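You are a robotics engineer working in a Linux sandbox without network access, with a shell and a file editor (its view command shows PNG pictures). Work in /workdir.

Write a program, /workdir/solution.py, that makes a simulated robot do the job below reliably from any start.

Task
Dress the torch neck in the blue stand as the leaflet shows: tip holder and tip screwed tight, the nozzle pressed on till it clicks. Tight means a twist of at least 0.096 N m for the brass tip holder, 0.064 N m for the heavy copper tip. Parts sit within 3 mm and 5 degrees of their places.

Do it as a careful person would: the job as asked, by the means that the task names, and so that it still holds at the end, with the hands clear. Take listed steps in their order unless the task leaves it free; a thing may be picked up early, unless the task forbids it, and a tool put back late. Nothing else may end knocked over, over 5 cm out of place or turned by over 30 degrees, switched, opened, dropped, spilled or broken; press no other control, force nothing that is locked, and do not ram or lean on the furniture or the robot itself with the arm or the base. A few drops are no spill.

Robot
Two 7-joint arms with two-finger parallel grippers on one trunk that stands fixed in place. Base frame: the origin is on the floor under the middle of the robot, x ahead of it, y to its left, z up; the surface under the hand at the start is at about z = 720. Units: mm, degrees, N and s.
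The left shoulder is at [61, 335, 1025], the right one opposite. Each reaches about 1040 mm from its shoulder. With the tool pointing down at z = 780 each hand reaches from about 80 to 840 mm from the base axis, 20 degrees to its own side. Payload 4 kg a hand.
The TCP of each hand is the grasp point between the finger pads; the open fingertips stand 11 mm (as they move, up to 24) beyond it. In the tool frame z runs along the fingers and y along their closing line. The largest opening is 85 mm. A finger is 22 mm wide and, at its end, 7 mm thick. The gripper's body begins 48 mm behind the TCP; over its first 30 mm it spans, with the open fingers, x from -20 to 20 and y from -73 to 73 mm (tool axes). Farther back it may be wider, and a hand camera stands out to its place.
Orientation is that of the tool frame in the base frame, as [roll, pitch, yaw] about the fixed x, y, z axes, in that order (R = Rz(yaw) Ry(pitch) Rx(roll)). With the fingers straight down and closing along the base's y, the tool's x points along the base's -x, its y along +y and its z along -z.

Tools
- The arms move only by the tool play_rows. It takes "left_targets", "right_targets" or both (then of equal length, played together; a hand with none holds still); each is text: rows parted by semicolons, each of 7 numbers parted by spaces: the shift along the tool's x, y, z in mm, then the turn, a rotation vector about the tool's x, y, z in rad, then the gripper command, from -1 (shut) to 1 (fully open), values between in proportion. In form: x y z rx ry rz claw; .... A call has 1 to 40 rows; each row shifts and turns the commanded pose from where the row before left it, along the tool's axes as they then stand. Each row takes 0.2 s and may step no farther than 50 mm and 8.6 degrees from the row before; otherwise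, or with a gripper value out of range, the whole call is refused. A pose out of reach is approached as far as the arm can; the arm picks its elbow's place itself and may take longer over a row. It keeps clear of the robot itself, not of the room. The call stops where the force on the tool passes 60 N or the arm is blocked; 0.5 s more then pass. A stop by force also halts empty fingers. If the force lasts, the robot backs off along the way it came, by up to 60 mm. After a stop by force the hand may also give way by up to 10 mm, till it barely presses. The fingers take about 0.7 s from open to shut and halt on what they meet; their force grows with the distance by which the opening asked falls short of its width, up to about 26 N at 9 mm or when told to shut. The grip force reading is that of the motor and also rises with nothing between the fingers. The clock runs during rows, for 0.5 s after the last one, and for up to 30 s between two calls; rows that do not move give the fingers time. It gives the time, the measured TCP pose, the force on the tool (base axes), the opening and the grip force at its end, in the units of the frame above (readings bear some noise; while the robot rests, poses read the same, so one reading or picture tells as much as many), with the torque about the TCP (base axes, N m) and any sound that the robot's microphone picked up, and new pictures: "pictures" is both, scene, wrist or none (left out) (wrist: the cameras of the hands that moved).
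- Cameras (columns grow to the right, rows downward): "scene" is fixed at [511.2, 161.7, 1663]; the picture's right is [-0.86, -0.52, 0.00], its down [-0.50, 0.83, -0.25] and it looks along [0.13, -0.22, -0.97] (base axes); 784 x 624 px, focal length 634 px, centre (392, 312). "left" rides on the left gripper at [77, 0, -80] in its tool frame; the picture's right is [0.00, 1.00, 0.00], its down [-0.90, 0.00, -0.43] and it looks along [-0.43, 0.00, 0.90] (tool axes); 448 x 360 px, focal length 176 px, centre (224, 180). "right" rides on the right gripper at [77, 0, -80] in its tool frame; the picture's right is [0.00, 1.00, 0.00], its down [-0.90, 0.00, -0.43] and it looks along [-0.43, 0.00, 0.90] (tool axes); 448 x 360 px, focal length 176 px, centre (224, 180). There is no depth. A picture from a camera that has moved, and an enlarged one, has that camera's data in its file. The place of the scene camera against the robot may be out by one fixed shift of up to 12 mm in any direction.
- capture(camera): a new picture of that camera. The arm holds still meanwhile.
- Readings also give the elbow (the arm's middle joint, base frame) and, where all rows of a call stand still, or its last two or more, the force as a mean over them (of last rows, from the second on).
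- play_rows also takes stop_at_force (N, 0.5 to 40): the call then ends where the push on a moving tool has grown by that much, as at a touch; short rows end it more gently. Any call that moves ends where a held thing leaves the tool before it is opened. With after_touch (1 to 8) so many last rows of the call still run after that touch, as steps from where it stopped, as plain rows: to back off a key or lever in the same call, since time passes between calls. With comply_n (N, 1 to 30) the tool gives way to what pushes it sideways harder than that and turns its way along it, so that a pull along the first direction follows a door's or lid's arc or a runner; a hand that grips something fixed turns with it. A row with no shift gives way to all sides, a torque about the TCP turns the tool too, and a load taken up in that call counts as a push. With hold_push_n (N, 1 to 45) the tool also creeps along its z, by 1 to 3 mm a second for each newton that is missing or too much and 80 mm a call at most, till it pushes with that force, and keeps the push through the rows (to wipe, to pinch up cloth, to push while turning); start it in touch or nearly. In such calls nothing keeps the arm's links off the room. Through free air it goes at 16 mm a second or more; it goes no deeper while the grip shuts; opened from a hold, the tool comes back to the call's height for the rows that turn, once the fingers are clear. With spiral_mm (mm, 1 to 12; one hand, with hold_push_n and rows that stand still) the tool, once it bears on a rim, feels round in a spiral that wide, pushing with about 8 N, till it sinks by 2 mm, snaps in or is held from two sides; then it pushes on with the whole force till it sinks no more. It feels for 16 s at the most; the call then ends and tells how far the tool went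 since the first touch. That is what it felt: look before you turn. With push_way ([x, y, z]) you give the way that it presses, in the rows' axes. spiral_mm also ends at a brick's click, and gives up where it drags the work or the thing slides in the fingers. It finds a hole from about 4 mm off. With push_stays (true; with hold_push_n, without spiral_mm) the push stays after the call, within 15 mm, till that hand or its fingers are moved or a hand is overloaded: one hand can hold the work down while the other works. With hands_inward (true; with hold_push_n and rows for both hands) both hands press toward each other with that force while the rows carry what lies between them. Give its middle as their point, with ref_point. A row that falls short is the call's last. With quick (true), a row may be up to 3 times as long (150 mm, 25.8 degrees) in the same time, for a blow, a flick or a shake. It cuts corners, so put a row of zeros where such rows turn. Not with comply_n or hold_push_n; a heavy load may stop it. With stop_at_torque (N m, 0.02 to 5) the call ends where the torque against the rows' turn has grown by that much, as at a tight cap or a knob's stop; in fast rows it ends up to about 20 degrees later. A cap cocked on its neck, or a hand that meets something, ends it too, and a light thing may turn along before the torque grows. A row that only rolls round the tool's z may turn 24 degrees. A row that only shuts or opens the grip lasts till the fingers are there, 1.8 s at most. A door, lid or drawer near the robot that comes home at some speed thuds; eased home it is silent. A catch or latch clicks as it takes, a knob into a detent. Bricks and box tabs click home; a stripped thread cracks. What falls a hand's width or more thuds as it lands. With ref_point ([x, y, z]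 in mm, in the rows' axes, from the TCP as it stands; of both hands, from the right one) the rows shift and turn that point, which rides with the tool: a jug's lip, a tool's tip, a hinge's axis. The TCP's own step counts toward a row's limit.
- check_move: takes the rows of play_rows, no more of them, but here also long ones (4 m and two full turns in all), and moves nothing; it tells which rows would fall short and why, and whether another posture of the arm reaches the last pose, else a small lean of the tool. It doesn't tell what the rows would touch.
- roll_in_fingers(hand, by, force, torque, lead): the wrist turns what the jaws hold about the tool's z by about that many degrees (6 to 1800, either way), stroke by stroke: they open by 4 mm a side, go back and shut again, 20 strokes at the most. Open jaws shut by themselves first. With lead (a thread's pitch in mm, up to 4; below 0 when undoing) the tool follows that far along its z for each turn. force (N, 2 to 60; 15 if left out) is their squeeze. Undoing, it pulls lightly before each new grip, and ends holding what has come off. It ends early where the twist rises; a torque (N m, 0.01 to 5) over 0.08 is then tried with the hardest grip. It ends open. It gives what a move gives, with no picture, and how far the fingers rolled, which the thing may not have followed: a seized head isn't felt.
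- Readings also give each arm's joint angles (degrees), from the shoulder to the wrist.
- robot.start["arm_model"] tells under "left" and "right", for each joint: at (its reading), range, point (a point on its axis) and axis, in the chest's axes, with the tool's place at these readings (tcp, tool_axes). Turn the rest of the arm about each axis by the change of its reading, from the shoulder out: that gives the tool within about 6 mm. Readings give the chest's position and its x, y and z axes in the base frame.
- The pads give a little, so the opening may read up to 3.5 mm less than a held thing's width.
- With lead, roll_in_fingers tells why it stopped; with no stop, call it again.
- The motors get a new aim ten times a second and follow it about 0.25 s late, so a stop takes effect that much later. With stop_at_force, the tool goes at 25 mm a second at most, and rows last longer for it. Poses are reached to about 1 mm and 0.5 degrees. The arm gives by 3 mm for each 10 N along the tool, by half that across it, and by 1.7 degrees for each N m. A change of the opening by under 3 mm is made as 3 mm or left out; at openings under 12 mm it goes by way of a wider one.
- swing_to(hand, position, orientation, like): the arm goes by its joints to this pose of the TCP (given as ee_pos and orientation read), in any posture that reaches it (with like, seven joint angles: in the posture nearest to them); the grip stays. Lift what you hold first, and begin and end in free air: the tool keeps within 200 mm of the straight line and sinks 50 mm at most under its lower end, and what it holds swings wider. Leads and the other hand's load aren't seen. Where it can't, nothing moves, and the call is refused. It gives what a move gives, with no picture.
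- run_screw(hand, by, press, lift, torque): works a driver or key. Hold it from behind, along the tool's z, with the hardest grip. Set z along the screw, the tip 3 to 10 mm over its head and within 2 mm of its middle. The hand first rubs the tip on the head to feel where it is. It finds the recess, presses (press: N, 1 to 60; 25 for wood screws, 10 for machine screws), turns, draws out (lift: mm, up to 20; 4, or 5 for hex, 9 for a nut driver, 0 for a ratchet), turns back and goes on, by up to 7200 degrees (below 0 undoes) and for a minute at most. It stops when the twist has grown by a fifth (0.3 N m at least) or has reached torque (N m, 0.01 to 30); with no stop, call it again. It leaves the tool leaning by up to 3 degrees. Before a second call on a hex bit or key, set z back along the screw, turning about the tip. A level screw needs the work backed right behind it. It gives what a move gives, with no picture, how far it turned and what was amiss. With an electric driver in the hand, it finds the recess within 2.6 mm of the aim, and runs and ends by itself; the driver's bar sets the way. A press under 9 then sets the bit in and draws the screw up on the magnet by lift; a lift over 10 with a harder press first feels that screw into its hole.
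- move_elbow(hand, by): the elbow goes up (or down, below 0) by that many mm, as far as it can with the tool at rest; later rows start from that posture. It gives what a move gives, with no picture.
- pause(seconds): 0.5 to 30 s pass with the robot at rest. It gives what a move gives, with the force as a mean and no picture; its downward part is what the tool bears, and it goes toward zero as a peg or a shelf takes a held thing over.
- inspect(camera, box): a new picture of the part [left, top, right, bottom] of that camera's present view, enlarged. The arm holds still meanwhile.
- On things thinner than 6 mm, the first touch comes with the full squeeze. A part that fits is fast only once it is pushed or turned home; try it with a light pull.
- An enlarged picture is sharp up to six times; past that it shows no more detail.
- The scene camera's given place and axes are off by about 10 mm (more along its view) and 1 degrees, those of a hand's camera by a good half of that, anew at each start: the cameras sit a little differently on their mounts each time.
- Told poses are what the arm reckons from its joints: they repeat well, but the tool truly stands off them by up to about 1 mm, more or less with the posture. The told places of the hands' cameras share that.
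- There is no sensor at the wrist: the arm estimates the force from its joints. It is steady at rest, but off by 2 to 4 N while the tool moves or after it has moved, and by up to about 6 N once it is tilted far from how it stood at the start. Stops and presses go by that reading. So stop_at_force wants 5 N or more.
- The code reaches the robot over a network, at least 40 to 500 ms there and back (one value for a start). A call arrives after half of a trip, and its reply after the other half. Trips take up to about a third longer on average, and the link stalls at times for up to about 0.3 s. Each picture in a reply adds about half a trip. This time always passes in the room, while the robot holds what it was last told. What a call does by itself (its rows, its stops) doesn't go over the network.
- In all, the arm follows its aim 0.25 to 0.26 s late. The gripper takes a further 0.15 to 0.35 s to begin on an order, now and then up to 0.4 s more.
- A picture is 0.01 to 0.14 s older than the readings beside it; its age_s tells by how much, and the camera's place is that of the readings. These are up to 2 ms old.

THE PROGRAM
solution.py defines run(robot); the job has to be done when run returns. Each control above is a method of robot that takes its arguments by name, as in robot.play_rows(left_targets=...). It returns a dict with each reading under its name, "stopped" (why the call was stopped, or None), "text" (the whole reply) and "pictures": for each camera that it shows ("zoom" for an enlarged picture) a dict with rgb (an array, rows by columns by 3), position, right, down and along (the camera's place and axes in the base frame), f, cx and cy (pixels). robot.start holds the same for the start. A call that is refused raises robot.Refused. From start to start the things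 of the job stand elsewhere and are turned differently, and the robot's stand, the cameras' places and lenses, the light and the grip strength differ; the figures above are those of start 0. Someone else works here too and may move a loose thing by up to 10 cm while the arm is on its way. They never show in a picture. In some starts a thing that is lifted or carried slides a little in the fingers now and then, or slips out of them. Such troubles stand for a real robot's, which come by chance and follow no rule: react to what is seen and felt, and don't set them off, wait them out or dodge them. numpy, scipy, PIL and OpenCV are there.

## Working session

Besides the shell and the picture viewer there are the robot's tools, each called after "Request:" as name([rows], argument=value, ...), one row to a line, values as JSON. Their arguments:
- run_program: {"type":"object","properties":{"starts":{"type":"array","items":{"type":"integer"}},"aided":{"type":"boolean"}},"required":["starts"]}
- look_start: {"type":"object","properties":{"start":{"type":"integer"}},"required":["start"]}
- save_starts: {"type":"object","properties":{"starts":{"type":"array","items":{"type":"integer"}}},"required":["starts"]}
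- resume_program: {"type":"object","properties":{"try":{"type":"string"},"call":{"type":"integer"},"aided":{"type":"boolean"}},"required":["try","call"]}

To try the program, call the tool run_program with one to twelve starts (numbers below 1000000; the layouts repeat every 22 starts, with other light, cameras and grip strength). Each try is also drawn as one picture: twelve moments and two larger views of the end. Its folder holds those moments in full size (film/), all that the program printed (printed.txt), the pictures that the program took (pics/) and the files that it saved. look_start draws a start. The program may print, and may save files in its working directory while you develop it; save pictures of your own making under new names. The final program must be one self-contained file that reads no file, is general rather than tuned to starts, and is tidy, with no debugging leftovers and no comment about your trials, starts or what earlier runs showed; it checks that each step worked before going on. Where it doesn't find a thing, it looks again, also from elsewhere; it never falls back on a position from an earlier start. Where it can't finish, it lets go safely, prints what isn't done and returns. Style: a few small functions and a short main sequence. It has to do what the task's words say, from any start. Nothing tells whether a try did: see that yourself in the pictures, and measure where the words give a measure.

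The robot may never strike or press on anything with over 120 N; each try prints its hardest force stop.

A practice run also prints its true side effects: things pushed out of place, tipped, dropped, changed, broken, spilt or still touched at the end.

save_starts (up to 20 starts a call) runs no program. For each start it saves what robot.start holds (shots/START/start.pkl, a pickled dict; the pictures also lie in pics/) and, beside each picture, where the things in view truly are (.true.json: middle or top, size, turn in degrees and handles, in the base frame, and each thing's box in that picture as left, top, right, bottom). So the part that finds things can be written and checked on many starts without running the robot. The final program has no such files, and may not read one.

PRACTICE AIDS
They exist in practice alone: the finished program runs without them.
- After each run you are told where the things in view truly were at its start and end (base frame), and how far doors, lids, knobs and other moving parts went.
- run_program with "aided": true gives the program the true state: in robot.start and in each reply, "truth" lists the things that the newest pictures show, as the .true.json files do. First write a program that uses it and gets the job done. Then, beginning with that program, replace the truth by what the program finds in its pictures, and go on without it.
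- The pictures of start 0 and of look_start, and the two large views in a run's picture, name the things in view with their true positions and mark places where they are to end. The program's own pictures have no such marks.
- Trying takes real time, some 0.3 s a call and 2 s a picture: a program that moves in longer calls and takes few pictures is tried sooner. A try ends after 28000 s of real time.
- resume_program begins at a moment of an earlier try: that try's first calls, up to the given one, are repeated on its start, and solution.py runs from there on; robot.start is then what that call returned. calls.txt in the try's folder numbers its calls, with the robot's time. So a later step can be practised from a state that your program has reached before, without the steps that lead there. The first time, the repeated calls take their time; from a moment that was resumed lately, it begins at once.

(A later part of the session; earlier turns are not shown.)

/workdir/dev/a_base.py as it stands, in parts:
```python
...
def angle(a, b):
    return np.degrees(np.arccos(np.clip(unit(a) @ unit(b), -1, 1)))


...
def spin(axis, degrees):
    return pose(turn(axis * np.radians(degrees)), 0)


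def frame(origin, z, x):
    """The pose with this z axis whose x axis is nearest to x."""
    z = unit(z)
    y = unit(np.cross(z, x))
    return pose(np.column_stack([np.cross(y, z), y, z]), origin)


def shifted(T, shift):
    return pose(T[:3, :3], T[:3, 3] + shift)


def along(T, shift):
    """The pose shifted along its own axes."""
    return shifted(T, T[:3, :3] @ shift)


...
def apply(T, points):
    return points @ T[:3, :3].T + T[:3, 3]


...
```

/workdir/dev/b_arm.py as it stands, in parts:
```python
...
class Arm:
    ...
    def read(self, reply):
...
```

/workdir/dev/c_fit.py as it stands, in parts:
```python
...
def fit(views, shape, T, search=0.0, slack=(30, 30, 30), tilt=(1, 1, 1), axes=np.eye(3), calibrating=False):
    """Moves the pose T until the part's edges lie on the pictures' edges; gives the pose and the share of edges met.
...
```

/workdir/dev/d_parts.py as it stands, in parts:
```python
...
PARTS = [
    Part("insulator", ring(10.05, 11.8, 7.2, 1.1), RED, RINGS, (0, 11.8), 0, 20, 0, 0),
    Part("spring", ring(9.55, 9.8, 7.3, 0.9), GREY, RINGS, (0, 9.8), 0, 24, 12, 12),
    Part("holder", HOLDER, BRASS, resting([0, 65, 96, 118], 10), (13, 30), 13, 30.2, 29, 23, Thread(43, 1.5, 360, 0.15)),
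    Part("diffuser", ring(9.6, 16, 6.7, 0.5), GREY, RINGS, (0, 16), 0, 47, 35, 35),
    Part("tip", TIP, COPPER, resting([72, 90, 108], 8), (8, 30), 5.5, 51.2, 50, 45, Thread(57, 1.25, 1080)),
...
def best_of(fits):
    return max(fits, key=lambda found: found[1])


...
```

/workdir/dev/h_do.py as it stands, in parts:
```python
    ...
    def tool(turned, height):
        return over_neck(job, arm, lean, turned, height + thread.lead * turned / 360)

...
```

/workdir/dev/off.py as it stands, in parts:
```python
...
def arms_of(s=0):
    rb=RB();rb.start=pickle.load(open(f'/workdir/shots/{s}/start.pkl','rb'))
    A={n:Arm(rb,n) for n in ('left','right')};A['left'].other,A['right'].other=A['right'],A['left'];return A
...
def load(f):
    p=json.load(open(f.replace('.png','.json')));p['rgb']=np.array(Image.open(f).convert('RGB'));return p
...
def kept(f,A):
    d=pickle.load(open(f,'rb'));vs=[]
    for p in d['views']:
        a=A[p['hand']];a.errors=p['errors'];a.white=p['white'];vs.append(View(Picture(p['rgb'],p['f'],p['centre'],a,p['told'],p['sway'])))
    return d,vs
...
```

View /tmp/a.png

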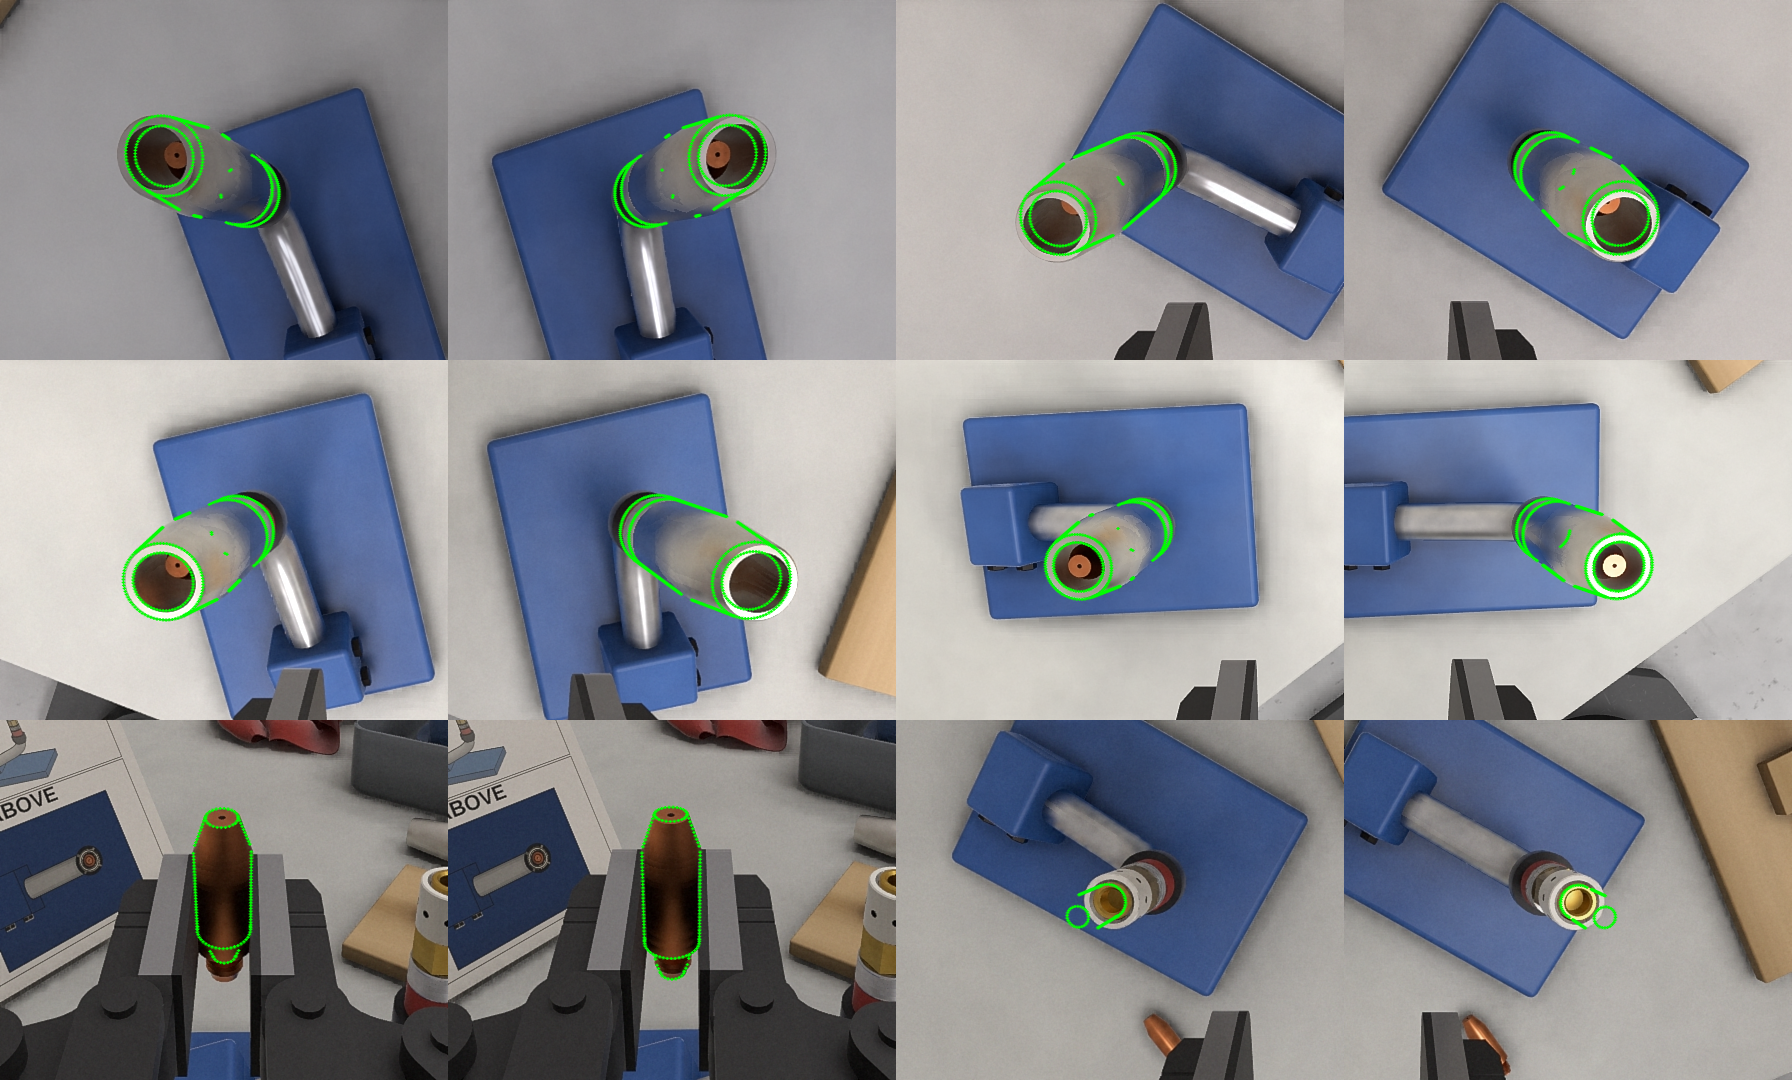

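```bash
cd /workdir/dev; cat > /tmp/t.py <<'E'
exec(open('/workdir/dev/off.py').read())
A=arms_of(3);P={p.name:p for p in PARTS}
for f in sorted(glob.glob('/workdir/runs/029_*/k*_inhand_*.pkl'),key=lambda f:f.split('_')[-1]):
    name=f.split('_')[-1][:-4];dr=os.path.dirname(f);shape=P[name].shape
    pf=[g for g in sorted(glob.glob(f'{dr}/k*_pick_{name}.pkl')) if g<f][-1]
    p=pickle.load(open(pf,'rb'));held=np.linalg.inv(p['views'][0]['tool'])@p['T']
    d,vs=kept(f,A);tool=d['views'][0]['tool'];view=vs[0]
    middle=apply(held,shape.middle)*[1,0,1]
    held=along(frame(middle,held[:3,2]*[1,0,1],held[:3,0]),-shape.middle);before=tool@held
    T0,q0=fit([view],shape,before,slack=(0.1,0.2,0.1),tilt=(0.01,0.005,0.01),axes=tool[:3,:3])
    limits=dict(tilt=(0.01,0.2,0.01),axes=tool[:3,:3])
    guesses=[(tool@shifted(spin(Y,by),middle)@shifted(held,-middle),8) for by in (0,-12,12)]
    T1,q1=best_of(fit([view],shape,T,s,(3,0.2,3),**limits) for T,s in [(before,0)]+guesses)
    dl=lambda T:(apply(np.linalg.inv(tool)@T,shape.middle)-middle)[[0,2]]
    tr=d['truth'];tl=(apply(np.linalg.inv(tool),np.array(tr['centre']))-middle)[[0,2]]
    print(dr[-3:].strip('rt'),f[len(dr)+2:len(dr)+6],name[:4],'q %.2f %.2f'%(q0,q1),'H0',dl(T0),'H1',dl(T1),'%.1f'%angle(T1[:3,2],before[:3,2]),'truth',tl.round(1),'tilt',tr['tilt'],'%.0f'%angle(before[:3,2],Z))
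E
python3 /tmp/t.py
```

```text
2 0495 diff q 0.78 0.76 H0 [0.03 0.02] H1 [ 0.65 -0.55] 0.1 truth [ 0.5 -0.6] tilt 1 0
6 0495 diff q 0.72 0.73 H0 [ 0.01 -0.  ] H1 [-2.31  3.51] 4.0 truth [ 0.7 -1.1] tilt 0 0
3 0531 diff q 0.80 0.81 H0 [-0.06 -0.04] H1 [ 0.33 -0.58] 0.5 truth [-0.6  0.5] tilt 0 1
1 0531 diff q 0.69 0.74 H0 [0.06 0.04] H1 [-1.72  2.71] 3.8 truth [-0.1 -0.8] tilt 0 0
11 0589 diff q 0.56 0.80 H0 [-0.01 -0.  ] H1 [ 1.56 -1.32] 0.6 truth [ 0.2 -0.7] tilt 1 1
8 0739 diff q 0.70 0.71 H0 [-0.02 -0.03] H1 [ 0.17 -0.28] 0.6 truth [ 0.2 -0.5] tilt 0 0
0 0706 diff q 0.65 0.81 H0 [-0.1  -0.06] H1 [-0.05 -0.7 ] 1.1 truth [-0.2 -0.9] tilt 1 0
5 0762 diff q 0.58 0.70 H0 [0.04 0.03] H1 [ 2.02 -2.  ] 0.6 truth [ 2.4 -2.2] tilt 1 1
7 0635 diff q 0.74 0.74 H0 [0.03 0.01] H1 [ 0.42 -0.43] 0.7 truth [ 0.2 -0.6] tilt 1 0
4 0315 hold q 0.72 0.74 H0 [0.07 0.12] H1 [-0.18  0.73] 0.8 truth [ 0.4 -0.2] tilt 0 0
2 0318 hold q 0.45 0.79 H0 [-0.01 -0.01] H1 [-1.78  0.06] 0.5 truth [-1.9 -0. ] tilt 1 0
6 0333 hold q 0.48 0.82 H0 [-0.  0.] H1 [-1.13 -1.24] 1.0 truth [-1.8 -0.6] tilt 1 0
3 0338 hold q 0.70 0.75 H0 [-0.01 -0.  ] H1 [-0.73  0.85] 0.2 truth [0.4 0.8] tilt 0 0
1 0356 hold q 0.48 0.78 H0 [-0.03 -0.04] H1 [-1.02  0.24] 1.8 truth [-0.9 -0.2] tilt 0 0
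11 0412 hold q 0.73 0.75 H0 [-0.03 -0.05] H1 [-0.96  0.84] 0.3 truth [0.4 0.3] tilt 0 0
8 0349 hold q 0.80 0.80 H0 [0.04 0.06] H1 [-0.25  0.46] 0.5 truth [-0.3 -0.4] tilt 1 0
0 0500 hold q 0.74 0.76 H0 [0.   0.01] H1 [-0.01 -0.01] 0.9 truth [0.5 0.2] tilt 0 0
5 0584 hold q 0.43 0.77 H0 [-0.   -0.01] H1 [-1.74  0.36] 0.8 truth [-0.8  0.1] tilt 0 0
7 0458 hold q 0.38 0.66 H0 [-0.02 -0.02] H1 [-1.36  0.65] 0.5 truth [-0.2  0.2] tilt 0 0
4 0170 insu q 0.36 0.88 H0 [-0. -0.] H1 [-0.17  1.54] 0.3 truth [-0.1  0.4] tilt 1 0
2 0169 insu q 0.89 0.89 H0 [0.04 0.04] H1 [-0.47  0.73] 0.4 truth [0.1 0.4] tilt 1 0
6 0167 insu q 0.88 0.90 H0 [-0.1  -0.07] H1 [-0.25 -0.1 ] 0.3 truth [-0.2  0.6] tilt 179 0
3 0169 insu q 0.44 0.93 H0 [0.07 0.05] H1 [0.83 0.17] 0.3 truth [-0.3  0.6] tilt 1 0
1 0164 insu q 0.91 0.96 H0 [0.08 0.08] H1 [-0.51  0.88] 0.5 truth [-0.2  0.8] tilt 1 0
11 0166 insu q 0.93 0.90 H0 [0.11 0.09] H1 [ 0.76 -0.48] 0.4 truth [0.5 0.4] tilt 1 1
8 0172 insu q 0.90 0.92 H0 [-0.05 -0.04] H1 [ 0.01 -0.18] 0.3 truth [ 0.4 -0.5] tilt 1 0
0 0337 insu q 0.88 0.89 H0 [-0.08 -0.06] H1 [-0.25 -0.  ] 0.3 truth [-0.3 -1.4] tilt 1 0
5 0284 insu q 0.60 0.90 H0 [-0.13 -0.08] H1 [-0.63 -0.  ] 1.0 truth [ 0.4 -1. ] tilt 178 0
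5 0171 insu q 0.42 0.90 H0 [-0.01 -0.01] H1 [-1.49 -1.11] 0.4 truth [-1.1 -1.6] tilt 179 0
7 0167 insu q 0.79 0.91 H0 [-0.1  -0.06] H1 [-0.96  0.66] 0.3 truth [-0.6  0.8] tilt 1 0
2 0769 nozz q 0.42 0.72 H0 [-0.1  -0.35] H1 [-0.93 -0.62] 0.1 truth [-0.4 -0.4] tilt 0 0
6 1035 nozz q 0.42 0.74 H0 [-0.06 -0.16] H1 [-1.82  0.77] 1.1 truth [-1.3  0.9] tilt 2 0
3 1216 nozz q 0.67 0.80 H0 [-0.07 -0.24] H1 [-0.84  0.57] 0.5 truth [0.2 0.1] tilt 1 0
1 0798 nozz q 0.53 0.74 H0 [0.03 0.11] H1 [-0.92  1.51] 2.3 truth [-1.3  0.7] tilt 3 0
0 0967 nozz q 0.45 0.76 H0 [-0.01 -0.08] H1 [-1.85 -1.81] 0.2 truth [-0.5 -1. ] tilt 0 0
5 1035 nozz q 0.40 0.79 H0 [ 0.   -0.04] H1 [-1.64 -1.44] 2.0 truth [-0.9 -1.9] tilt 2 0
7 0905 nozz q 0.37 0.55 H0 [-0. -0.] H1 [-4.3   0.48] 1.9 truth [-5.1  0.4] tilt 4 0
4 0239 spri q 0.87 0.93 H0 [-0.13 -0.1 ] H1 [-0.84  0.44] 0.5 truth [-1.  -0.1] tilt 0 1
2 0241 spri q 0.42 0.93 H0 [-0.01 -0.01] H1 [ 1.51 -0.46] 0.1 truth [0.7 0.5] tilt 0 0
6 0262 spri q 0.46 0.93 H0 [-0.03 -0.02] H1 [-0.17 -1.26] 0.1 truth [0.5 0.5] tilt 0 0
3 0267 spri q 0.67 0.97 H0 [0.12 0.1 ] H1 [ 1.01 -0.15] 0.6 truth [0.7 0.5] tilt 0 0
1 0232 spri q 0.94 0.96 H0 [-0.11 -0.08] H1 [ 0.86 -1.34] 1.1 truth [-0.6  0.1] tilt 1 1
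11 0339 spri q 0.88 0.95 H0 [ 0.02 -0.  ] H1 [ 0.78 -0.97] 0.3 truth [-0.3  0.1] tilt 1 0
8 0275 spri q 0.95 0.95 H0 [0.03 0.02] H1 [0.09 0.02] 0.3 truth [-0.4  0.1] tilt 1 0
0 0430 spri q 0.84 0.90 H0 [-0.11 -0.08] H1 [ 0.49 -1.03] 0.9 truth [-0.8 -1.1] tilt 1 0
5 0507 spri q 0.50 0.95 H0 [-0.01 -0.  ] H1 [ 1.29 -0.54] 2.8 truth [ 1.5 -1.1] tilt 1 1
7 0288 spri q 0.52 0.95 H0 [0.03 0.02] H1 [0.31 0.76] 0.6 truth [0.  1.1] tilt 180 0
2 0568 tip q 0.40 0.73 H0 [-0.  0.] H1 [ 0.  -1.8] 1.4 truth [ 0.1 -1. ] tilt 1 0
6 0846 tip q 0.52 0.64 H0 [-0.01 -0.01] H1 [-0.82  3.78] 7.6 truth [0.6 0.1] tilt 1 0
6 0619 tip q 0.48 0.71 H0 [-0.01 -0.01] H1 [-0.41  3.18] 8.0 truth [ 0.3 -1.2] tilt 2 0
3 0668 tip q 0.42 0.70 H0 [0. 0.] H1 [ 0.13 -2.04] 1.6 truth [ 0.1 -1.2] tilt 1 0
1 0605 tip q 0.44 0.61 H0 [-0.01 -0.02] H1 [-2.18  0.14] 1.2 truth [-1.1 -1. ] tilt 2 0
11 0767 tip q 0.34 0.66 H0 [-0.01 -0.01] H1 [ 0.43 -2.05] 1.1 truth [ 0.1 -1.4] tilt 1 0
8 0866 tip q 0.45 0.72 H0 [-0. -0.] H1 [ 0.57 -2.39] 2.3 truth [ 0.2 -1.1] tilt 1 0
0 0777 tip q 0.42 0.81 H0 [0. 0.] H1 [-1.16 -1.21] 0.9 truth [-0.7  0.2] tilt 1 0
5 0839 tip q 0.40 0.62 H0 [0.   0.01] H1 [-2.29  0.26] 0.3 truth [ 0.6 -1.1] tilt 2 0
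7 0710 tip q 0.40 0.65 H0 [-0.01 -0.01] H1 [-1.24 -1.08] 1.2 truth [-0.2 -1.5] tilt 1 0
```

```bash
cd /workdir/dev; cat > /tmp/t.py <<'E'
exec(open('/workdir/dev/off.py').read())
A=arms_of(3);P={p.name:p for p in PARTS};E=[]
for f in sorted(glob.glob('/workdir/runs/029_*/k*_inhand_*.pkl'),key=lambda f:f.split('_')[-1]):
    name=f.split('_')[-1][:-4];dr=os.path.dirname(f);shape=P[name].shape
    pf=[g for g in sorted(glob.glob(f'{dr}/k*_pick_{name}.pkl')) if g<f][-1]
    p=pickle.load(open(pf,'rb'));held=np.linalg.inv(p['views'][0]['tool'])@p['T']
    d,vs=kept(f,A);tool=d['views'][0]['tool'];view=vs[0]
    middle=apply(held,shape.middle)*[1,0,1]
    held=along(frame(middle,held[:3,2]*[1,0,1],held[:3,0]),-shape.middle);before=tool@held
    dl=lambda T:(apply(np.linalg.inv(tool)@T,shape.middle)-middle)[[0,2]]
    tr=d['truth'];tl=(apply(np.linalg.inv(tool),np.array(tr['centre']))-middle)[[0,2]]
    o='';e=[np.linalg.norm(tl)]
    for sl,ti in ((0.25,0.01),(0.5,0.02),(1,0.05),(3,0.2)):
        T,q=best_of(fit([view],shape,before,s,(sl,0.3,sl),(0.01,ti,0.01),tool[:3,:3]) for s in (0,8))
        o+=' | %.2f %5.1f %5.1f %.1f'%(q,*(dl(T)-tl),angle(T[:3,2],before[:3,2]));e.append(np.linalg.norm(dl(T)-tl))
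    E.append(e)
    if name in('tip','nozzle','diffuser','holder'): print(dr[-3:].strip('rt'),name[:4],o,'truth',tl.round(1),tr['tilt'])
print(np.sqrt((np.array(E)**2).mean(0)),np.max(E,0))
E
python3 /tmp/t.py
```

```text
2 diff  | 0.78  -0.4   0.7 0.2 | 0.79  -0.3   0.6 0.1 | 0.77  -0.2   0.5 0.4 | 0.76   0.2   0.1 0.1 truth [ 0.5 -0.6] 1
6 diff  | 0.72  -0.6   1.0 0.1 | 0.71  -0.6   0.9 0.2 | 0.71  -0.3   0.7 0.2 | 0.72   0.1   0.2 0.2 truth [ 0.7 -1.1] 0
3 diff  | 0.82   0.5  -0.6 0.3 | 0.81   0.5  -0.6 0.3 | 0.81   0.6  -0.8 0.4 | 0.82   0.8  -1.0 0.4 truth [-0.6  0.5] 0
1 diff  | 0.69   0.2   0.8 0.1 | 0.69   0.2   0.8 0.1 | 0.69   0.4   0.7 0.1 | 0.75  -1.7   3.6 3.8 truth [-0.1 -0.8] 0
11 diff  | 0.65   0.1   0.9 0.2 | 0.70   0.1   0.9 0.2 | 0.74   0.4   0.6 0.2 | 0.80   1.3  -0.6 0.5 truth [ 0.2 -0.7] 1
8 diff  | 0.72  -0.2   0.5 0.3 | 0.72  -0.2   0.4 0.4 | 0.73  -0.2   0.4 0.5 | 0.74  -0.2   0.4 0.6 truth [ 0.2 -0.5] 0
0 diff  | 0.71  -0.0   0.8 0.2 | 0.81  -0.0   0.5 0.7 | 0.81   0.1   0.3 1.0 | 0.80   0.4  -0.1 1.0 truth [-0.2 -0.9] 1
5 diff  | 0.61  -2.3   2.2 0.2 | 0.65  -2.2   2.3 0.4 | 0.67  -2.0   2.0 1.4 | 0.69  -0.4   0.2 0.5 truth [ 2.4 -2.2] 1
7 diff  | 0.76  -0.1   0.6 0.2 | 0.76   0.0   0.5 0.5 | 0.74   0.2   0.3 0.7 | 0.74   0.4   0.1 0.7 truth [ 0.2 -0.6] 1
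4 hold  | 0.75  -0.3   0.4 0.5 | 0.74  -0.3   0.5 0.5 | 0.74  -0.4   0.7 0.6 | 0.74  -0.6   0.9 0.6 truth [ 0.4 -0.2] 0
2 hold  | 0.68   1.4  -0.7 1.1 | 0.79   1.1  -0.8 1.0 | 0.79   0.8  -0.6 0.7 | 0.79   0.2   0.0 0.4 truth [-1.9 -0. ] 1
6 hold  | 0.47   1.4  -0.0 0.9 | 0.81   0.9  -0.6 1.1 | 0.81   0.7  -0.7 0.5 | 0.81   0.6  -0.6 1.1 truth [-1.8 -0.6] 1
3 hold  | 0.69  -0.5  -0.8 0.2 | 0.70  -0.5  -0.7 0.2 | 0.69  -0.6  -0.6 0.3 | 0.70  -1.0  -0.2 0.2 truth [0.4 0.8] 0
1 hold  | 0.76   0.5  -0.2 0.7 | 0.77   0.3  -0.2 1.0 | 0.77   0.2  -0.0 1.8 | 0.77  -0.1   0.3 1.6 truth [-0.9 -0.2] 0
11 hold  | 0.72  -0.5  -0.4 0.2 | 0.72  -0.5  -0.3 0.2 | 0.72  -0.7  -0.1 0.1 | 0.74  -1.2   0.4 0.3 truth [0.4 0.3] 0
8 hold  | 0.80   0.4   0.5 0.1 | 0.79   0.3   0.5 0.2 | 0.80   0.2   0.7 0.4 | 0.80   0.0   0.8 0.5 truth [-0.3 -0.4] 1
0 hold  | 0.76  -0.5  -0.2 0.6 | 0.75  -0.4  -0.2 0.7 | 0.76  -0.4  -0.3 0.7 | 0.76  -0.3  -0.4 0.7 truth [0.5 0.2] 0
5 hold  | 0.74   0.3  -0.7 0.8 | 0.75   0.1  -0.7 1.0 | 0.76  -0.2  -0.4 0.6 | 0.78  -0.9   0.2 0.5 truth [-0.8  0.1] 0
7 hold  | 0.64  -0.1  -0.5 0.7 | 0.64  -0.3  -0.5 0.8 | 0.65  -0.4  -0.3 0.9 | 0.65  -0.9   0.2 0.4 truth [-0.2  0.2] 0
2 nozz  | 0.64  -0.0  -0.4 0.8 | 0.70  -0.3  -0.3 0.5 | 0.73  -0.5  -0.2 0.2 | 0.73  -0.5  -0.2 0.2 truth [-0.4 -0.4] 0
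6 nozz  | 0.56   0.9  -1.5 0.6 | 0.72   0.1  -0.9 0.2 | 0.73  -0.4  -0.4 0.9 | 0.74  -0.6  -0.2 1.1 truth [-1.3  0.9] 2
3 nozz  | 0.73  -0.4  -0.4 0.8 | 0.74  -0.7  -0.1 0.7 | 0.78  -0.9   0.2 0.6 | 0.80  -1.1   0.5 0.6 truth [0.2 0.1] 1
1 nozz  | 0.67   1.4  -0.1 0.9 | 0.75   0.8   0.3 1.7 | 0.75   0.5   0.7 2.2 | 0.76   0.4   0.8 2.3 truth [-1.3  0.7] 3
0 nozz  | 0.49   0.1  -0.6 1.9 | 0.67  -0.7  -1.1 0.9 | 0.76  -1.1  -0.9 0.2 | 0.75  -1.3  -0.8 0.2 truth [-0.5 -1. ] 0
5 nozz  | 0.67   0.2  -0.1 2.2 | 0.80  -0.5   0.1 2.2 | 0.80  -0.6   0.3 2.1 | 0.79  -0.7   0.5 2.0 truth [-0.9 -1.9] 2
7 nozz  | 0.37   5.0  -0.4 0.5 | 0.38   4.8  -0.6 0.5 | 0.41   3.4  -0.9 1.0 | 0.55   0.7   0.1 2.0 truth [-5.1  0.4] 4
2 tip  | 0.46  -0.1   1.0 0.0 | 0.67  -0.6   0.4 0.7 | 0.74  -0.7   0.1 0.9 | 0.72  -0.1  -0.8 1.3 truth [ 0.1 -1. ] 1
6 tip  | 0.55  -0.6  -0.1 0.2 | 0.59  -0.7  -0.3 0.2 | 0.60  -0.7  -0.3 1.0 | 0.58  -0.4  -0.7 1.3 truth [0.6 0.1] 1
6 tip  | 0.55  -0.4   1.2 0.1 | 0.62  -0.6   1.0 0.3 | 0.56  -0.6   1.3 1.2 | 0.60  -0.2   0.8 1.7 truth [ 0.3 -1.2] 2
3 tip  | 0.39  -0.1   1.1 0.2 | 0.67  -0.7   0.5 1.0 | 0.68  -0.8   0.2 1.1 | 0.65  -1.4   1.1 0.9 truth [ 0.1 -1.2] 1
1 tip  | 0.44   1.0   0.9 0.6 | 0.54   0.4   0.0 1.2 | 0.61   0.4  -0.3 1.9 | 0.59  -1.4   1.4 1.6 truth [-1.1 -1. ] 2
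11 tip  | 0.44  -0.3   1.2 0.2 | 0.63  -0.6   0.8 0.4 | 0.64  -0.6   0.6 0.0 | 0.68   0.3  -0.7 1.2 truth [ 0.1 -1.4] 1
8 tip  | 0.46  -0.2   1.1 0.3 | 0.62  -0.7   0.4 1.0 | 0.68  -0.5   0.0 2.2 | 0.75   0.2  -1.0 2.3 truth [ 0.2 -1.1] 1
0 tip  | 0.39   0.7  -0.2 0.1 | 0.78  -0.2  -1.1 1.7 | 0.81  -0.4  -1.3 1.1 | 0.81  -0.4  -1.4 0.9 truth [-0.7  0.2] 1
5 tip  | 0.37  -0.6   1.1 0.0 | 0.51  -1.5   0.2 1.0 | 0.61  -1.5  -0.3 1.2 | 0.57  -0.7  -1.6 2.4 truth [ 0.6 -1.1] 2
7 tip  | 0.42   0.2   1.4 0.2 | 0.58  -0.5   0.7 1.1 | 0.64  -1.0   0.4 0.4 | 0.63  -1.5   1.0 1.6 truth [-0.2 -1.5] 1
[1.31 1.21 1.13 1.02 1.16] [5.09 5.07 4.89 3.47 3.96]
```

```bash
cd /workdir/runs; grep -l roll_in_fingers */calls.txt | head -20; for f in $(grep -l roll_in_fingers */calls.txt | sed 's/calls.txt//'); do echo == $f; grep -ihE "twist|tight|rolled" $f/printed.txt $f/log.txt 2>/dev/null | cut -c1-330 | head -8; done | head -70; ls /workdir /workdir/dev; cat /workdir/notes* 2>/dev/null | head -50
```

```text
010_start0/calls.txt
011_start0/calls.txt
012_start0/calls.txt
013_start0/calls.txt
014_start0/calls.txt
015_start0/calls.txt
016_start0/calls.txt
017_start0/calls.txt
018_start0/calls.txt
019_start0/calls.txt
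020_start0/calls.txt
023_start0/calls.txt
024_start0/calls.txt
027_start0/calls.txt
028_start0/calls.txt
== 010_start0/
fingers rolled: 360.0 | strokes: 4 [-0.05, 0.23, -0.05] 154.7 [ 1. -0. -0.]
fingers rolled: 870.0 | strokes: 6 [0.1, 0.08, -0.06] 215.8 [-0.87 -0.5  -0.01]
roll right p [640.1 -54.2 859.7] aimerr [ 0.2 -0.5 -3.8] q [ 24.  55.  -4.  54.   4.  71. -10.] F [ 2.6 -0.6  0.8] w 20.7 the twist at the wrist rose to the torque asked for
fingers rolled: 192.0 | strokes: 4 | stopped: the twist at the wrist rose to the torque asked for [0.03, 0.32, -0.01] 253.1 [0.95 0.31 0.01]
== 011_start0/
== 012_start0/
== 013_start0/
== 014_start0/
== 015_start0/
== 016_start0/
== 017_start0/
== 018_start0/
== 019_start0/
== 020_start0/
== 023_start0/
== 024_start0/
== 027_start0/
== 028_start0/
/workdir:
dev
pics
runs
shots
solution.py
start0

/workdir/dev:
a_base.py
b.sh
b_arm.py
c_fit.py
d_parts.py
dbg.py
dbg2.py
dry.sh
e_obst.py
f_plan.py
g_find.py
h_do.py
last.sh
lint.py
mk.sh
mock.py
mont.py
mounts0.pkl
mounts1.pkl
mounts10.pkl
mounts11.pkl
mounts2.pkl
mounts3.pkl
mounts4.pkl
mounts5.pkl
mounts6.pkl
mounts7.pkl
mounts8.pkl
mounts9.pkl
off.py
old25
old26
ov.py
poses.pkl
t1.py
t2.py
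t3.py
t4.py
t5.py
t6.py
x0.py
```

```bash
cd /workdir/runs; for n in 011 012 013 014 015 016 017 018 019 020 023 024 027 028; do echo "== $n $(wc -l < ${n}_start0/printed.txt) lines"; tail -n 7 ${n}_start0/printed.txt | cut -c1-260; done
```

```text
== 011 24 lines
  File "<frozen runpy>", line 88, in _run_code
  File "solution.py", line 443, in run
    R.grip(22);print(yaw(),robot.last['right_ft_torque'])
                           ~~~~~~~~~~^^^^^^^^^^^^^^^^^^^
KeyError: 'right_ft_torque'
== 012 17 lines
[4.8 0.8 1.3] [ 1.7  0.9 -0.1]
[8.4 2.8 1.4] [ 3.4  1.6 -0.1]
[11.   3.1  0.4] [4.4 1.8 0.6]
[12.1  4.7  0.9] [5.2 2.  1.9]
[14.1  5.7 -0.7] [5.4 2.1 2.8]
[13.9  6.2  1.1] [6.7 2.5 3.3]
[([613.0, -72.0, 777.0], 36.0), ([636.0, -56.0, 839.0], 152.0)]
== 013 16 lines
17.2 [([615.0, -71.0, 774.0], 36.0), ([639.0, -53.0, 835.0], 149.0)]
0.2 (np.float64(-13.4), -0.1, 'stopped in row 8 (ri', [1.4, -0.7, 0.2], 17.2) None the amount asked; the commanded pose is now the measured one [([615.0, -71.0, 774.0], 36.0), ([639.0, -53.0, 835.0], 140.0)]
0.25 (np.float64(-0.4), -0.11, 'stopped in row 2 (ri', [2.7, -1.2, 0.2], 17.2) None the amount asked; the commanded pose is now the measured one [([615.0, -71.0, 774.0], 36.0), ([639.0, -53.0, 835.0], 140.0)]
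0.3 (np.float64(-0.3), 0.03, 'stopped in row 2 (ri', [1.9, -0.9, -0.1], 17.2) None the amount asked; the commanded pose is now the measured one [([615.0, -71.0, 774.0], 36.0), ([639.0, -53.0, 835.0], 140.0)]
0.4 (np.float64(-15.8), 0.2, 'None', [1.5, -1.1, -0.8], 19.1) None  [([615.0, -71.0, 774.0], 36.0), ([639.0, -53.0, 835.0], 140.0)]
0.5 (np.float64(-16.2), -0.05, 'None', [2.4, -1.7, 0.9], 19.6) None  [([615.0, -71.0, 774.0], 36.0), ([639.0, -53.0, 835.0], 140.0)]
0.7 (np.float64(-16.4), -0.18, 'None', [2.0, -0.2, 0.3], 18.4) None  [([615.0, -71.0, 774.0], 36.0), ([639.0, -53.0, 835.0], 140.0)]
== 014 10 lines
grip right p [ 519.3 -344.1  744.9] aimerr [-0.2  0.5 -0.1] q [ -4.  45.  -3. 104.   4.  32. -26.] F [ 1.4 -1.   1.6] w 12.0 None
[[ 1.000e+00 -1.000e-02  1.000e-02]
 [-1.906e+01  2.400e-01  1.985e+01]] 0.647333105748471
over right p [623.5 -66.9 871.7] aimerr [-0.6 -0.1 -0.1] q [-18.  80. -37. 121.  40. -77.  38.] F [-0.6 -1.5  0. ] w 11.5 None
[([637.0, -54.0, 872.0], 1, -131.0)]
2.0 [-0.3 -0.6 -0.8] ;1.9 [-0.3 -0.7 -0.7] ;0.8 [-1.  -0.8 -0.5] ;0.4 [-0.7 -0.8  1.5] ;0.3 [-0.8 -1.   3.9] ;[([639.0, -53.0, 866.0], 0, -131.0)]
44
== 015 7 lines
[ 590.1 -385.7  751.2] 19.1 0

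up right p [ 590.2 -385.3  951.3] aimerr [0.1 0.4 0.1] q [-10.  35.  -6.  76.   4.  70.  93.] F [ 1.8 -0.3  0.2] w 18.9 None

over right p [638.7 -54.2 885.3] aimerr [-1.3  0.2 -1.4] q [24. 54. -5. 52.  4. 75. 63.] F [ 0.9 -1.1  0.2] w 18.9 None
{'stopped': None, 'time': 274.9}
 18.9
== 016 12 lines
[[ 1.000e+00 -1.000e-02  2.000e-02]
 [-1.897e+01  6.200e-01  1.959e+01]] 0.6589725535728214
over right p [625.2 -65.7 871.4] aimerr [ 0.1 -0.7  0.6] q [-18.  80. -38. 121.  40. -76.  39.] F [-1.5 -2.  -0.3] w 11.5 None
[([639.0, -53.0, 871.0], 1, -132.0)]
1.8 [-1.6 -1.3 -0.7] ;0.6 [-0.8 -0.3 -1.7] ;0.7 [-0.9 -0.3 -1.6] ;-1.1 [ 0.3 -2.4  1. ] ;-2.4 [ 2.4 -3.4 -0.7] ;-2.4 [ 1.5 -3.9  1.3] ;-2.4 [ 1.3 -4.2  2.7] ;-2.4 [ 1.  -4.3  4. ] ;[([639.0, -53.0, 866.0], 0, -131.0)]
above right p [639.8 -54.8 946.8] aimerr [-0.2 -0.4  0.1] q [ 22.  52.  -8.  44.   7.  85. -28.] F [ 3.  -1.8  1.7] w 23.7 None
51
== 017 28 lines
9 0.0 turned 0.0 dz 0.0 [ 3.7 -1.1  0.1] [ 3.7 -1.   0.2] [0.04, 0.57, -0.02] 20.9 right hand out of reach, approached as far as the arm can: row 1 (row 1: joint 7 at its end (1 is at
    [([645.0, -57.0, 866.0], 0, -98.0)]
10 0.0 turned 0.0 dz 0.0 [ 3.  -1.4  0.6] [ 3.  -1.3  0.6] [0.11, 0.44, -0.09] 20.7 right hand out of reach, approached as far as the arm can: row 1 (row 1: joint 7 at its end (1 is at
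    
11 0.0 turned 0.0 dz 0.0 [ 2.2 -2.2 -0.4] [ 2.1 -2.1 -0.5] [0.17, 0.24, -0.12] 21.2 right hand out of reach, approached as far as the arm can: row 1 (row 1: joint 7 at its end (1 is at
    [([645.0, -57.0, 866.0], 0, -98.0)]
111
== 018 30 lines
11 12.0 turned 50.0 dz -0.1 [ 3.6 -2.6  1.2] [ 4.2 -1.7  1.5] [0.22, 0.58, -0.07] 25.8 stopped in row 8 (right hand): the torque grew by the amount asked; the commanded pose is now the me
    [([639.0, -53.0, 863.0], 0, -117.0)]
12 12.0 turned 12.0 dz 0.0 [ 2.1  1.3 -0.4] [3.4 0.2 0.9] [0.11, 0.49, 0.04] 25.7 stopped in row 3 (right hand): the torque grew by the amount asked; the commanded pose is now the me
    
13 11.5 turned 21.0 dz 0.0 [ 1.8 -2.6 -0.2] [ 4.  -2.7  2.2] [0.26, 0.45, -0.05] 25.5 stopped in row 5 (right hand): the torque grew by the amount asked; the commanded pose is now the me
    [([639.0, -53.0, 862.0], 0, -152.0)]
93
== 019 14 lines
0.14 11.5 turned 30.0 [ 1.9 -0.4  0.2] -0.16 stopped in row 9 (ri None[(861.0, -134.0)]
0.17 12.0 turned 12.0 [ 2.7 -1.4  0.6] -0.04 stopped in row 4 (ri None[(861.0, -135.0)]
0.17 12.0 turned 120.0 [ 1.7 -2.3  1. ] -0.02  None[(861.0, -135.0)]
0.2 12.0 turned 120.0 [ 3.2 -0.3 -1.6] 0.09  None[(861.0, -135.0)]
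0.25 12.0 turned 120.0 [ 3.8 -1.7  0.3] -0.05  None[(861.0, -135.0)]
5 12.0 turned 120.0 [ 2.  -2.8  1.3] 0.09  None[(861.0, -135.0)]
82
== 020 15 lines
over right p [631.5 -59.7 927.2] aimerr [-0.6  0.4 -0.7] q [-10.  68. -37. 126.  22. -82.  34.] F [-1.5 -0.6 -2.6] w 0.0 None
[([682.0, -248.0, 745.0], 89)]
51.8 [ 1.  -2.   0.5] stopped in row 15 (right hand): the force on the tool changed by as much as was asked; the commanded pose now lies on the row's line, as far along as the tool got [([682.0, -248.0, 745.0], 89)]
51.7 [ 1.  -1.9  2.2]  None;51.6 [ 0.3 -2.5  5.1]  None;51.5 [-0.1 -2.8  6.7]  None;51.4 [-0.8 -3.3  9.5]  None;51.4 [-1.1 -3.6 11. ]  None;51.3 [-1.9 -4.1 13.9]  None;51.3 [-2.1 -4.3 15.3]  None;51.1 [-3.1 -4.9 17.9]  None;51.1 [-3.4 -5.1 19.2]  None;51.1 [-2
[([682.0, -248.0, 745.0], 89)]
[([682.0, -248.0, 745.0], 89)]
52
== 023 16 lines
  File "solution.py", line 631, in run
    R.swing(shifted(G,Z*150));R.grip(42);R.move(G@pose(np.eye(3),-Z*40));R.settle(G);R.grip(0);st('grip',R);R.move(shifted(G,Z*200));st('up',R)
                                                                                                            ~~~~~~^^^^^^^^^^^^^^^^^^
  File "solution.py", line 204, in move
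    raise Trouble(f"the {self.name} arm met something")
<run_path>.Trouble: the right arm met something
== 024 12 lines
  File "solution.py", line 622, in run
    R.swing(frame(c+[-30,0,150],-Z,X))
    ~~~~~~~^^^^^^^^^^^^^^^^^^^^^^^^^^^
  File "solution.py", line 249, in swing
    raise Trouble(f"the {self.name} arm can't reach {target[:3, 3].round()}")
<run_path>.Trouble: the right arm can't reach [894. 177. 884.]
== 027 36 lines
hex 12 18.9 17.2 before [-0.18] held [-0.06, -0.06, -0.05, -0.02] open [-0.06, -0.07, -0.06, -0.07] 0.018 
hex 18 18.9 16.8 before [-0.07] held [0.01, 0.0, -0.01, -0.01] open [-0.09, -0.08, -0.08, -0.08] 0.08 
hex 24 19.1 16.8 before [-0.14] held [0.08, 0.0, -0.01, 0.02] open [-0.1, -0.1, -0.1, -0.09] 0.12 
hex 32 19.6 17.7 before [-0.09] held [0.32, 0.22, 0.26, 0.25] open [-0.03, -0.03, -0.03, -0.01] 0.288 
hex 40 19.6 18.9 before [-0.1] held [0.26, 0.18, 0.18, 0.2] open [-0.03, -0.03, -0.03, -0.04] 0.238 
hex 52 19.6 19.6 before [0.0] held [0.09, 0.02, 0.01, 0.02] open [-0.06, -0.06, -0.07, -0.05] 0.095 
[140.0]
== 028 17 lines
hex 6 17.2 16.8 0.15 0.11 143.0
hex 8 17.7 16.8 0.15 0.11 141.0
hex 10 17.9 17.2 0.29 0.21 140.0
hex 12 17.9 17.2 0.36 0.33 140.0
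hex 14 17.9 17.7 0.38 0.36 140.0
hex 17 17.9 17.9 0.28 0.3 140.0
hex 20 17.9 18.4 0.28 0.21 140.0
```

```bash
cd /workdir/runs; cat 019_start0/printed.txt | cut -c1-200; cat 027_start0/printed.txt | cut -c1-200; cat 028_start0/printed.txt | cut -c1-200; grep -c . 019_start0/calls.txt; tail -5 019_start0/calls.txt | cut -c1-200
```

```text
0.12 11.5 turned 120.0 [ 1.5 -1.8  0.2] -0.08  None[(862.0, 88.0)]
0.12 12.0 turned 120.0 [ 3.1 -1.4  0.4] -0.13  None[(862.0, -32.0)]
0.12 12.0 turned 59.0 [ 3.8 -0.8  0.7] 0.06 stopped in row 16 (r None[(861.0, -91.0)]
0.12 12.0 turned 39.0 [ 1.2 -0.7  1.3] -0.1 stopped in row 11 (r None[(861.0, -125.0)]
0.1 12.0 turned 7.0 [ 1.9 -1.7  0.1] -0.22 stopped in row 3 (ri None[(861.0, -128.0)]
0.1 12.0 turned 1.0 [3.1 0.4 0.7] -0.11 stopped in row 2 (ri None[(861.0, -130.0)]
0.14 11.5 turned 2.0 [ 1.7 -0.6  0.2] -0.14 stopped in row 2 (ri None[(861.0, -131.0)]
0.14 11.5 turned 30.0 [ 1.9 -0.4  0.2] -0.16 stopped in row 9 (ri None[(861.0, -134.0)]
0.17 12.0 turned 12.0 [ 2.7 -1.4  0.6] -0.04 stopped in row 4 (ri None[(861.0, -135.0)]
0.17 12.0 turned 120.0 [ 1.7 -2.3  1. ] -0.02  None[(861.0, -135.0)]
0.2 12.0 turned 120.0 [ 3.2 -0.3 -1.6] 0.09  None[(861.0, -135.0)]
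0.25 12.0 turned 120.0 [ 3.8 -1.7  0.3] -0.05  None[(861.0, -135.0)]
5 12.0 turned 120.0 [ 2.  -2.8  1.3] 0.09  None[(861.0, -135.0)]
82
time: 257.2
left_ee_pos: [556.6, 15.5, 845.5]
left_orientation: [170.4, -88.5, -29.9]
left_force: [0.0, -3.8, 1.1]
left_mean force: [0.1, -3.74, 1.1]
left_ft_torque: [0.05, 0.26, 0.64]
left_width: 32.4
left_finger_force: 0.1
left_joint angles: [-1.9, 81.8, -30.8, 128.1, 30.2, -95.7, 40.0]
left_elbow: [476.1, 350.1, 1088.0]
right_ee_pos: [639.9, -54.1, 859.6]
right_orientation: [-179.8, -0.3, 17.8]
right_force: [2.6, -0.6, 0.8]
right_mean force: [2.61, -0.59, 0.81]
right_ft_torque: [0.03, 0.32, -0.02]
right_width: 20.7
right_finger_force: 0.0
right_joint angles: [23.5, 54.6, -4.4, 54.0, 3.7, 71.1, -9.5]
right_elbow: [376.0, -198.1, 1269.0]
chest position: [-0.1, -0.1, 1024.8]
chest axes: [[1.0, 0.0, 0.0], [0.0, 1.0, 0.0], [0.0, 0.0, 1.0]]
rest .5 [-0.02, -0.03, -0.02, -0.02, -0.02, -0.02] rest 2 [-0.02, -0.03, -0.02, -0.02, -0.02] [156.0]
round 12.9 25.8 before [-0.07] held [0.06, -0.03, -0.04, -0.05] open [-0.06, -0.04, -0.06, -0.06] 0.04 [153.0]
round 12.9 25.8 before [0.01] held [-0.07, -0.07, -0.07, -0.08] open [-0.09, -0.08, -0.09, -0.08] 0.012 
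round 12.9 25.8 before [0.01] held [0.05, -0.03, -0.02, -0.03] open [-0.04, -0.04, -0.04, -0.03] 0.03 
round 12.9 25.7 before [-0.16] held [-0.06, -0.06, -0.06, -0.06] open [-0.07, -0.06, -0.07, -0.06] 0.005 [152.0]
round 12.9 25.9 before [-0.12] held [-0.12, -0.18, -0.16, -0.17] open [-0.17, -0.18, -0.17, -0.18] 0.017 
round 12.9 25.7 before [-0.04] held [-0.06, -0.09, -0.07, -0.09] open [-0.13, -0.12, -0.11, -0.13] 0.045 
hex 6 18.9 18.4 before [-0.21] held [-0.18, -0.21, -0.22, -0.21] open [-0.1, -0.09, -0.09, -0.09] -0.112 
hex 12 18.9 17.2 before [-0.18] held [-0.06, -0.06, -0.05, -0.02] open [-0.06, -0.07, -0.06, -0.07] 0.018 
hex 18 18.9 16.8 before [-0.07] held [0.01, 0.0, -0.01, -0.01] open [-0.09, -0.08, -0.08, -0.08] 0.08 
hex 24 19.1 16.8 before [-0.14] held [0.08, 0.0, -0.01, 0.02] open [-0.1, -0.1, -0.1, -0.09] 0.12 
hex 32 19.6 17.7 before [-0.09] held [0.32, 0.22, 0.26, 0.25] open [-0.03, -0.03, -0.03, -0.01] 0.288 
hex 40 19.6 18.9 before [-0.1] held [0.26, 0.18, 0.18, 0.2] open [-0.03, -0.03, -0.03, -0.04] 0.238 
hex 52 19.6 19.6 before [0.0] held [0.09, 0.02, 0.01, 0.02] open [-0.06, -0.06, -0.07, -0.05] 0.095 
[140.0]
round 8 0.04 
round 8 0.03 
round 8 0.05 150.0
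round 16 0.02 
round 16 0.09 
round 16 0.04 148.0
round 24 0.01 
round 24 0.04 
round 24 0.03 148.0
hex 3 17.2 16.8 0.11 0.1 146.0
hex 6 17.2 16.8 0.15 0.11 143.0
hex 8 17.7 16.8 0.15 0.11 141.0
hex 10 17.9 17.2 0.29 0.21 140.0
hex 12 17.9 17.2 0.36 0.33 140.0
hex 14 17.9 17.7 0.38 0.36 140.0
hex 17 17.9 17.9 0.28 0.3 140.0
hex 20 17.9 18.4 0.28 0.21 140.0
323
319 640.4 s play_rows
320 642.0 s play_rows
321 648.7 s play_rows
322 650.4 s play_rows
323 650.6 s inspect
```

```bash
cd /workdir/runs; grep -B5 -A3 "missed the spring" 029_start5/log.txt 029_start11/log.txt -h| cut -c1-180; grep -B4 -A7 "met something beside" 029_start0/log.txt | cut -c1-180;  grep -B5 -A7 "slipped out" 029_start7/log.txt | cut -c1-180; cat 026*/log.txt 029*/log.txt | grep identify | sed 's/.*identify \([a-z]*\).*{\(.*\)}/\1 \2/' | tr -d "':," | awk '{q=0; for(i=2;i<NF;i+=2) if($i==$1) q=$(i+1); best=1; for(i=2;i<NF;i+=2) if($(i+1)>q) best=0; if(best && q>0.3) print $1,q}' | sort | awk '{a[$1]=a[$1]" "$2} END{for(k in a) print k, a[k]}'
```

```text
[325 469s] identify spring [608.96 248.11 730.  ] [608.26 247.55 724.48] [-0.01 -0.01  1.  ] {'spring': 0.81, 'diffuser': 0.57}
[325 469s] grasp [('left', 1.93, True, 12, 12)]
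[333 495s] hover spring 0.85 [-0.1  -0.45  0.32]
[338 504s] down spring [-0.02  0.01 -0.8 ] [0.7 1.8 0.1] 24.8
[341 507s] gripped spring 0.62 0.0 19.1 [ 7.91  0.   20.28]
[342 509s] trouble the fingers missed the spring ([562.0, 311.0, 725.0], 0) fit_part:1343 fetch:1311 pick_up:1052
[371 537s] identify spring [608.26 247.55 724.48] [608.37 254.44 738.04] [0.05 0.78 0.62] {'spring': 0.09, 'diffuser': 0.09}
[400 554s] candidates spring [(0.79, 814.0, -199.0), (0.78, 682.0, -182.0), (0.77, 564.0, 311.0), (0.76, 771.0, -243.0), (0.78, 462.0, 40.0)]
[426 595s] identify spring [ 814.33 -199.    730.  ] [ 813.98 -198.59  726.84] [-0.  0.  1.] {'spring': 0.5, 'diffuser': 0.66}
--
[207 310s] identify spring [645.97 157.74 730.  ] [645.3  157.31 724.12] [ 0.   -0.01  1.  ] {'spring': 0.75, 'diffuser': 0.52}
[207 310s] grasp [('left', 2.64, True, 30, 30)]
[215 330s] hover spring 0.82 [-0.11  0.08 -0.23]
[221 340s] down spring [-0.08  0.41  0.33] [-0.8 -1.4  2.9] 24.7
[224 343s] gripped spring 0.58 0.0 19.1 [-8.7  -0.02 20.99]
[225 345s] trouble the fingers missed the spring ([626.0, 228.0, 725.0], 0) fit_part:1343 fetch:1311 pick_up:1052
[253 369s] identify spring [645.3  157.31 724.12] [631.36 167.33 724.04] [0.23 0.96 0.19] {'spring': 0.08, 'diffuser': 0.07}
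[282 385s] candidates spring [(0.86, 627.0, 228.0), (0.83, 774.0, -298.0), (0.78, 460.0, 310.0), (0.66, 544.0, -231.0), (0.76, 485.0, 113.0)]
[308 423s] identify spring [626.87 228.39 730.  ] [626.64 228.52 724.63] [-0. -0.  1.] {'spring': 0.76, 'diffuser': 0.5}
[635 1026s] identify diffuser [ 589.84 -387.6   728.3 ] [ 589.89 -387.41  728.23] [-0.  0.  1.] {'spring': 0.49, 'diffuser': 0.7}
[635 1026s] grasp [('right', 0.68, True, 0, 0)]
[643 1047s] hover diffuser 0.75 [0.22 0.14 0.01]
[648 1056s] down diffuser [-0.04  1.85  6.8 ] [ 2.2 -0.1  0.8] 24.8
[648 1056s] trouble the fingers met something beside the diffuser ([590.0, -386.0, 728.0], 0) fit_part:1343 fetch:1311 pick_up:1044
[676 1082s] identify diffuser [ 589.89 -387.41  728.23] [ 589.95 -387.46  727.97] [0. 0. 1.] {'spring': 0.49, 'diffuser': 0.72}
[676 1082s] grasp [('right', 0.61, True, 0, 0)]
[685 1111s] hover diffuser 0.76 [-0.04  0.16 -0.44]
[692 1122s] down diffuser [-0.21  0.09 -0.18] [ 1.8 -1.2  1.5] 24.8
[695 1125s] gripped diffuser 0.72 19.1 19.2 [ 0.12 -0.31 17.4 ]
[704 1141s] neck right [ 603.64 -108.77  797.26] 0.69
[706 1142s] in hand diffuser 0.81 0.67 [-0.07  0.02 -0.78] [-0.2   0.02 -0.62] 1.07 19.1
[328 482s] grasp [('left', 3.89, False, 6, 90)]
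[336 503s] hover holder 0.87 [ 0.   -0.09  0.64]
[341 512s] down holder [0.05 0.13 0.02] [-0.2 -0.4  0.3] 35.7
[344 516s] gripped holder 0.87 30.0 30.0 [-4.24  0.46 20.47]
[345 517s] STOPPED play_rows stopped in row 6 (left hand): the held thing left the tool; the commanded pose is now the measured one
[345 517s] trouble the part slipped out of the fingers ([720.0, 164.0, 728.0], 98) fit_part:1343 fetch:1311 pick_up:1055 move:247 follow:239 read:160
[374 544s] identify holder [725.19 158.93 728.47] [720.3  164.15 728.93] [-0.02 -0.99 -0.13] {'holder': 0.81}
[374 544s] grasp [('left', 5.42, False, 14, 90), ('right', 8.16, True, 38, 60)]
[382 564s] hover holder 0.75 [-0.08  0.09  0.78]
[388 575s] down holder [-0.47  0.28 -0.38] [-0.5 -1.9 -1.8] 35.9
[391 578s] gripped holder 0.87 30.0 30.0 [-5.35  0.36 21.26]
[396 595s] laid [582.  52. 720.] 1.14
[426 626s] identify holder [582.  52. 728.] [581.78  52.67 728.56] [ 0.33 -0.94 -0.11] {'holder': 0.81}
diffuser  0.53 0.54 0.66 0.68 0.7 0.71 0.71 0.71 0.72 0.72 0.72 0.72 0.74 0.77
tip  0.73 0.78 0.78 0.78 0.81 0.82 0.83 0.83 0.83 0.84 0.84 0.86 0.87 0.87 0.88 0.89 0.9 0.91 0.92
holder  0.76 0.79 0.8 0.8 0.81 0.81 0.81 0.82 0.82 0.83 0.84 0.84 0.84 0.86 0.88 0.88 0.89 0.9
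spring  0.31 0.35 0.36 0.39 0.42 0.46 0.49 0.6 0.69 0.7 0.73 0.74 0.75 0.75 0.75 0.76 0.76 0.77 0.78 0.78 0.81 0.81 0.83 0.84 0.84 0.85
nozzle  0.5 0.57 0.57 0.58 0.6 0.6 0.61 0.61 0.62 0.63 0.63 0.63 0.63 0.65 0.67
insulator  0.35 0.43 0.47 0.48 0.49 0.49 0.5 0.52 0.53 0.81 0.84 0.85 0.87 0.88 0.89 0.89 0.9 0.9 0.9 0.91 0.92 0.92 0.93 0.93 0.93 0.93 0.94 0.94 0.95
```

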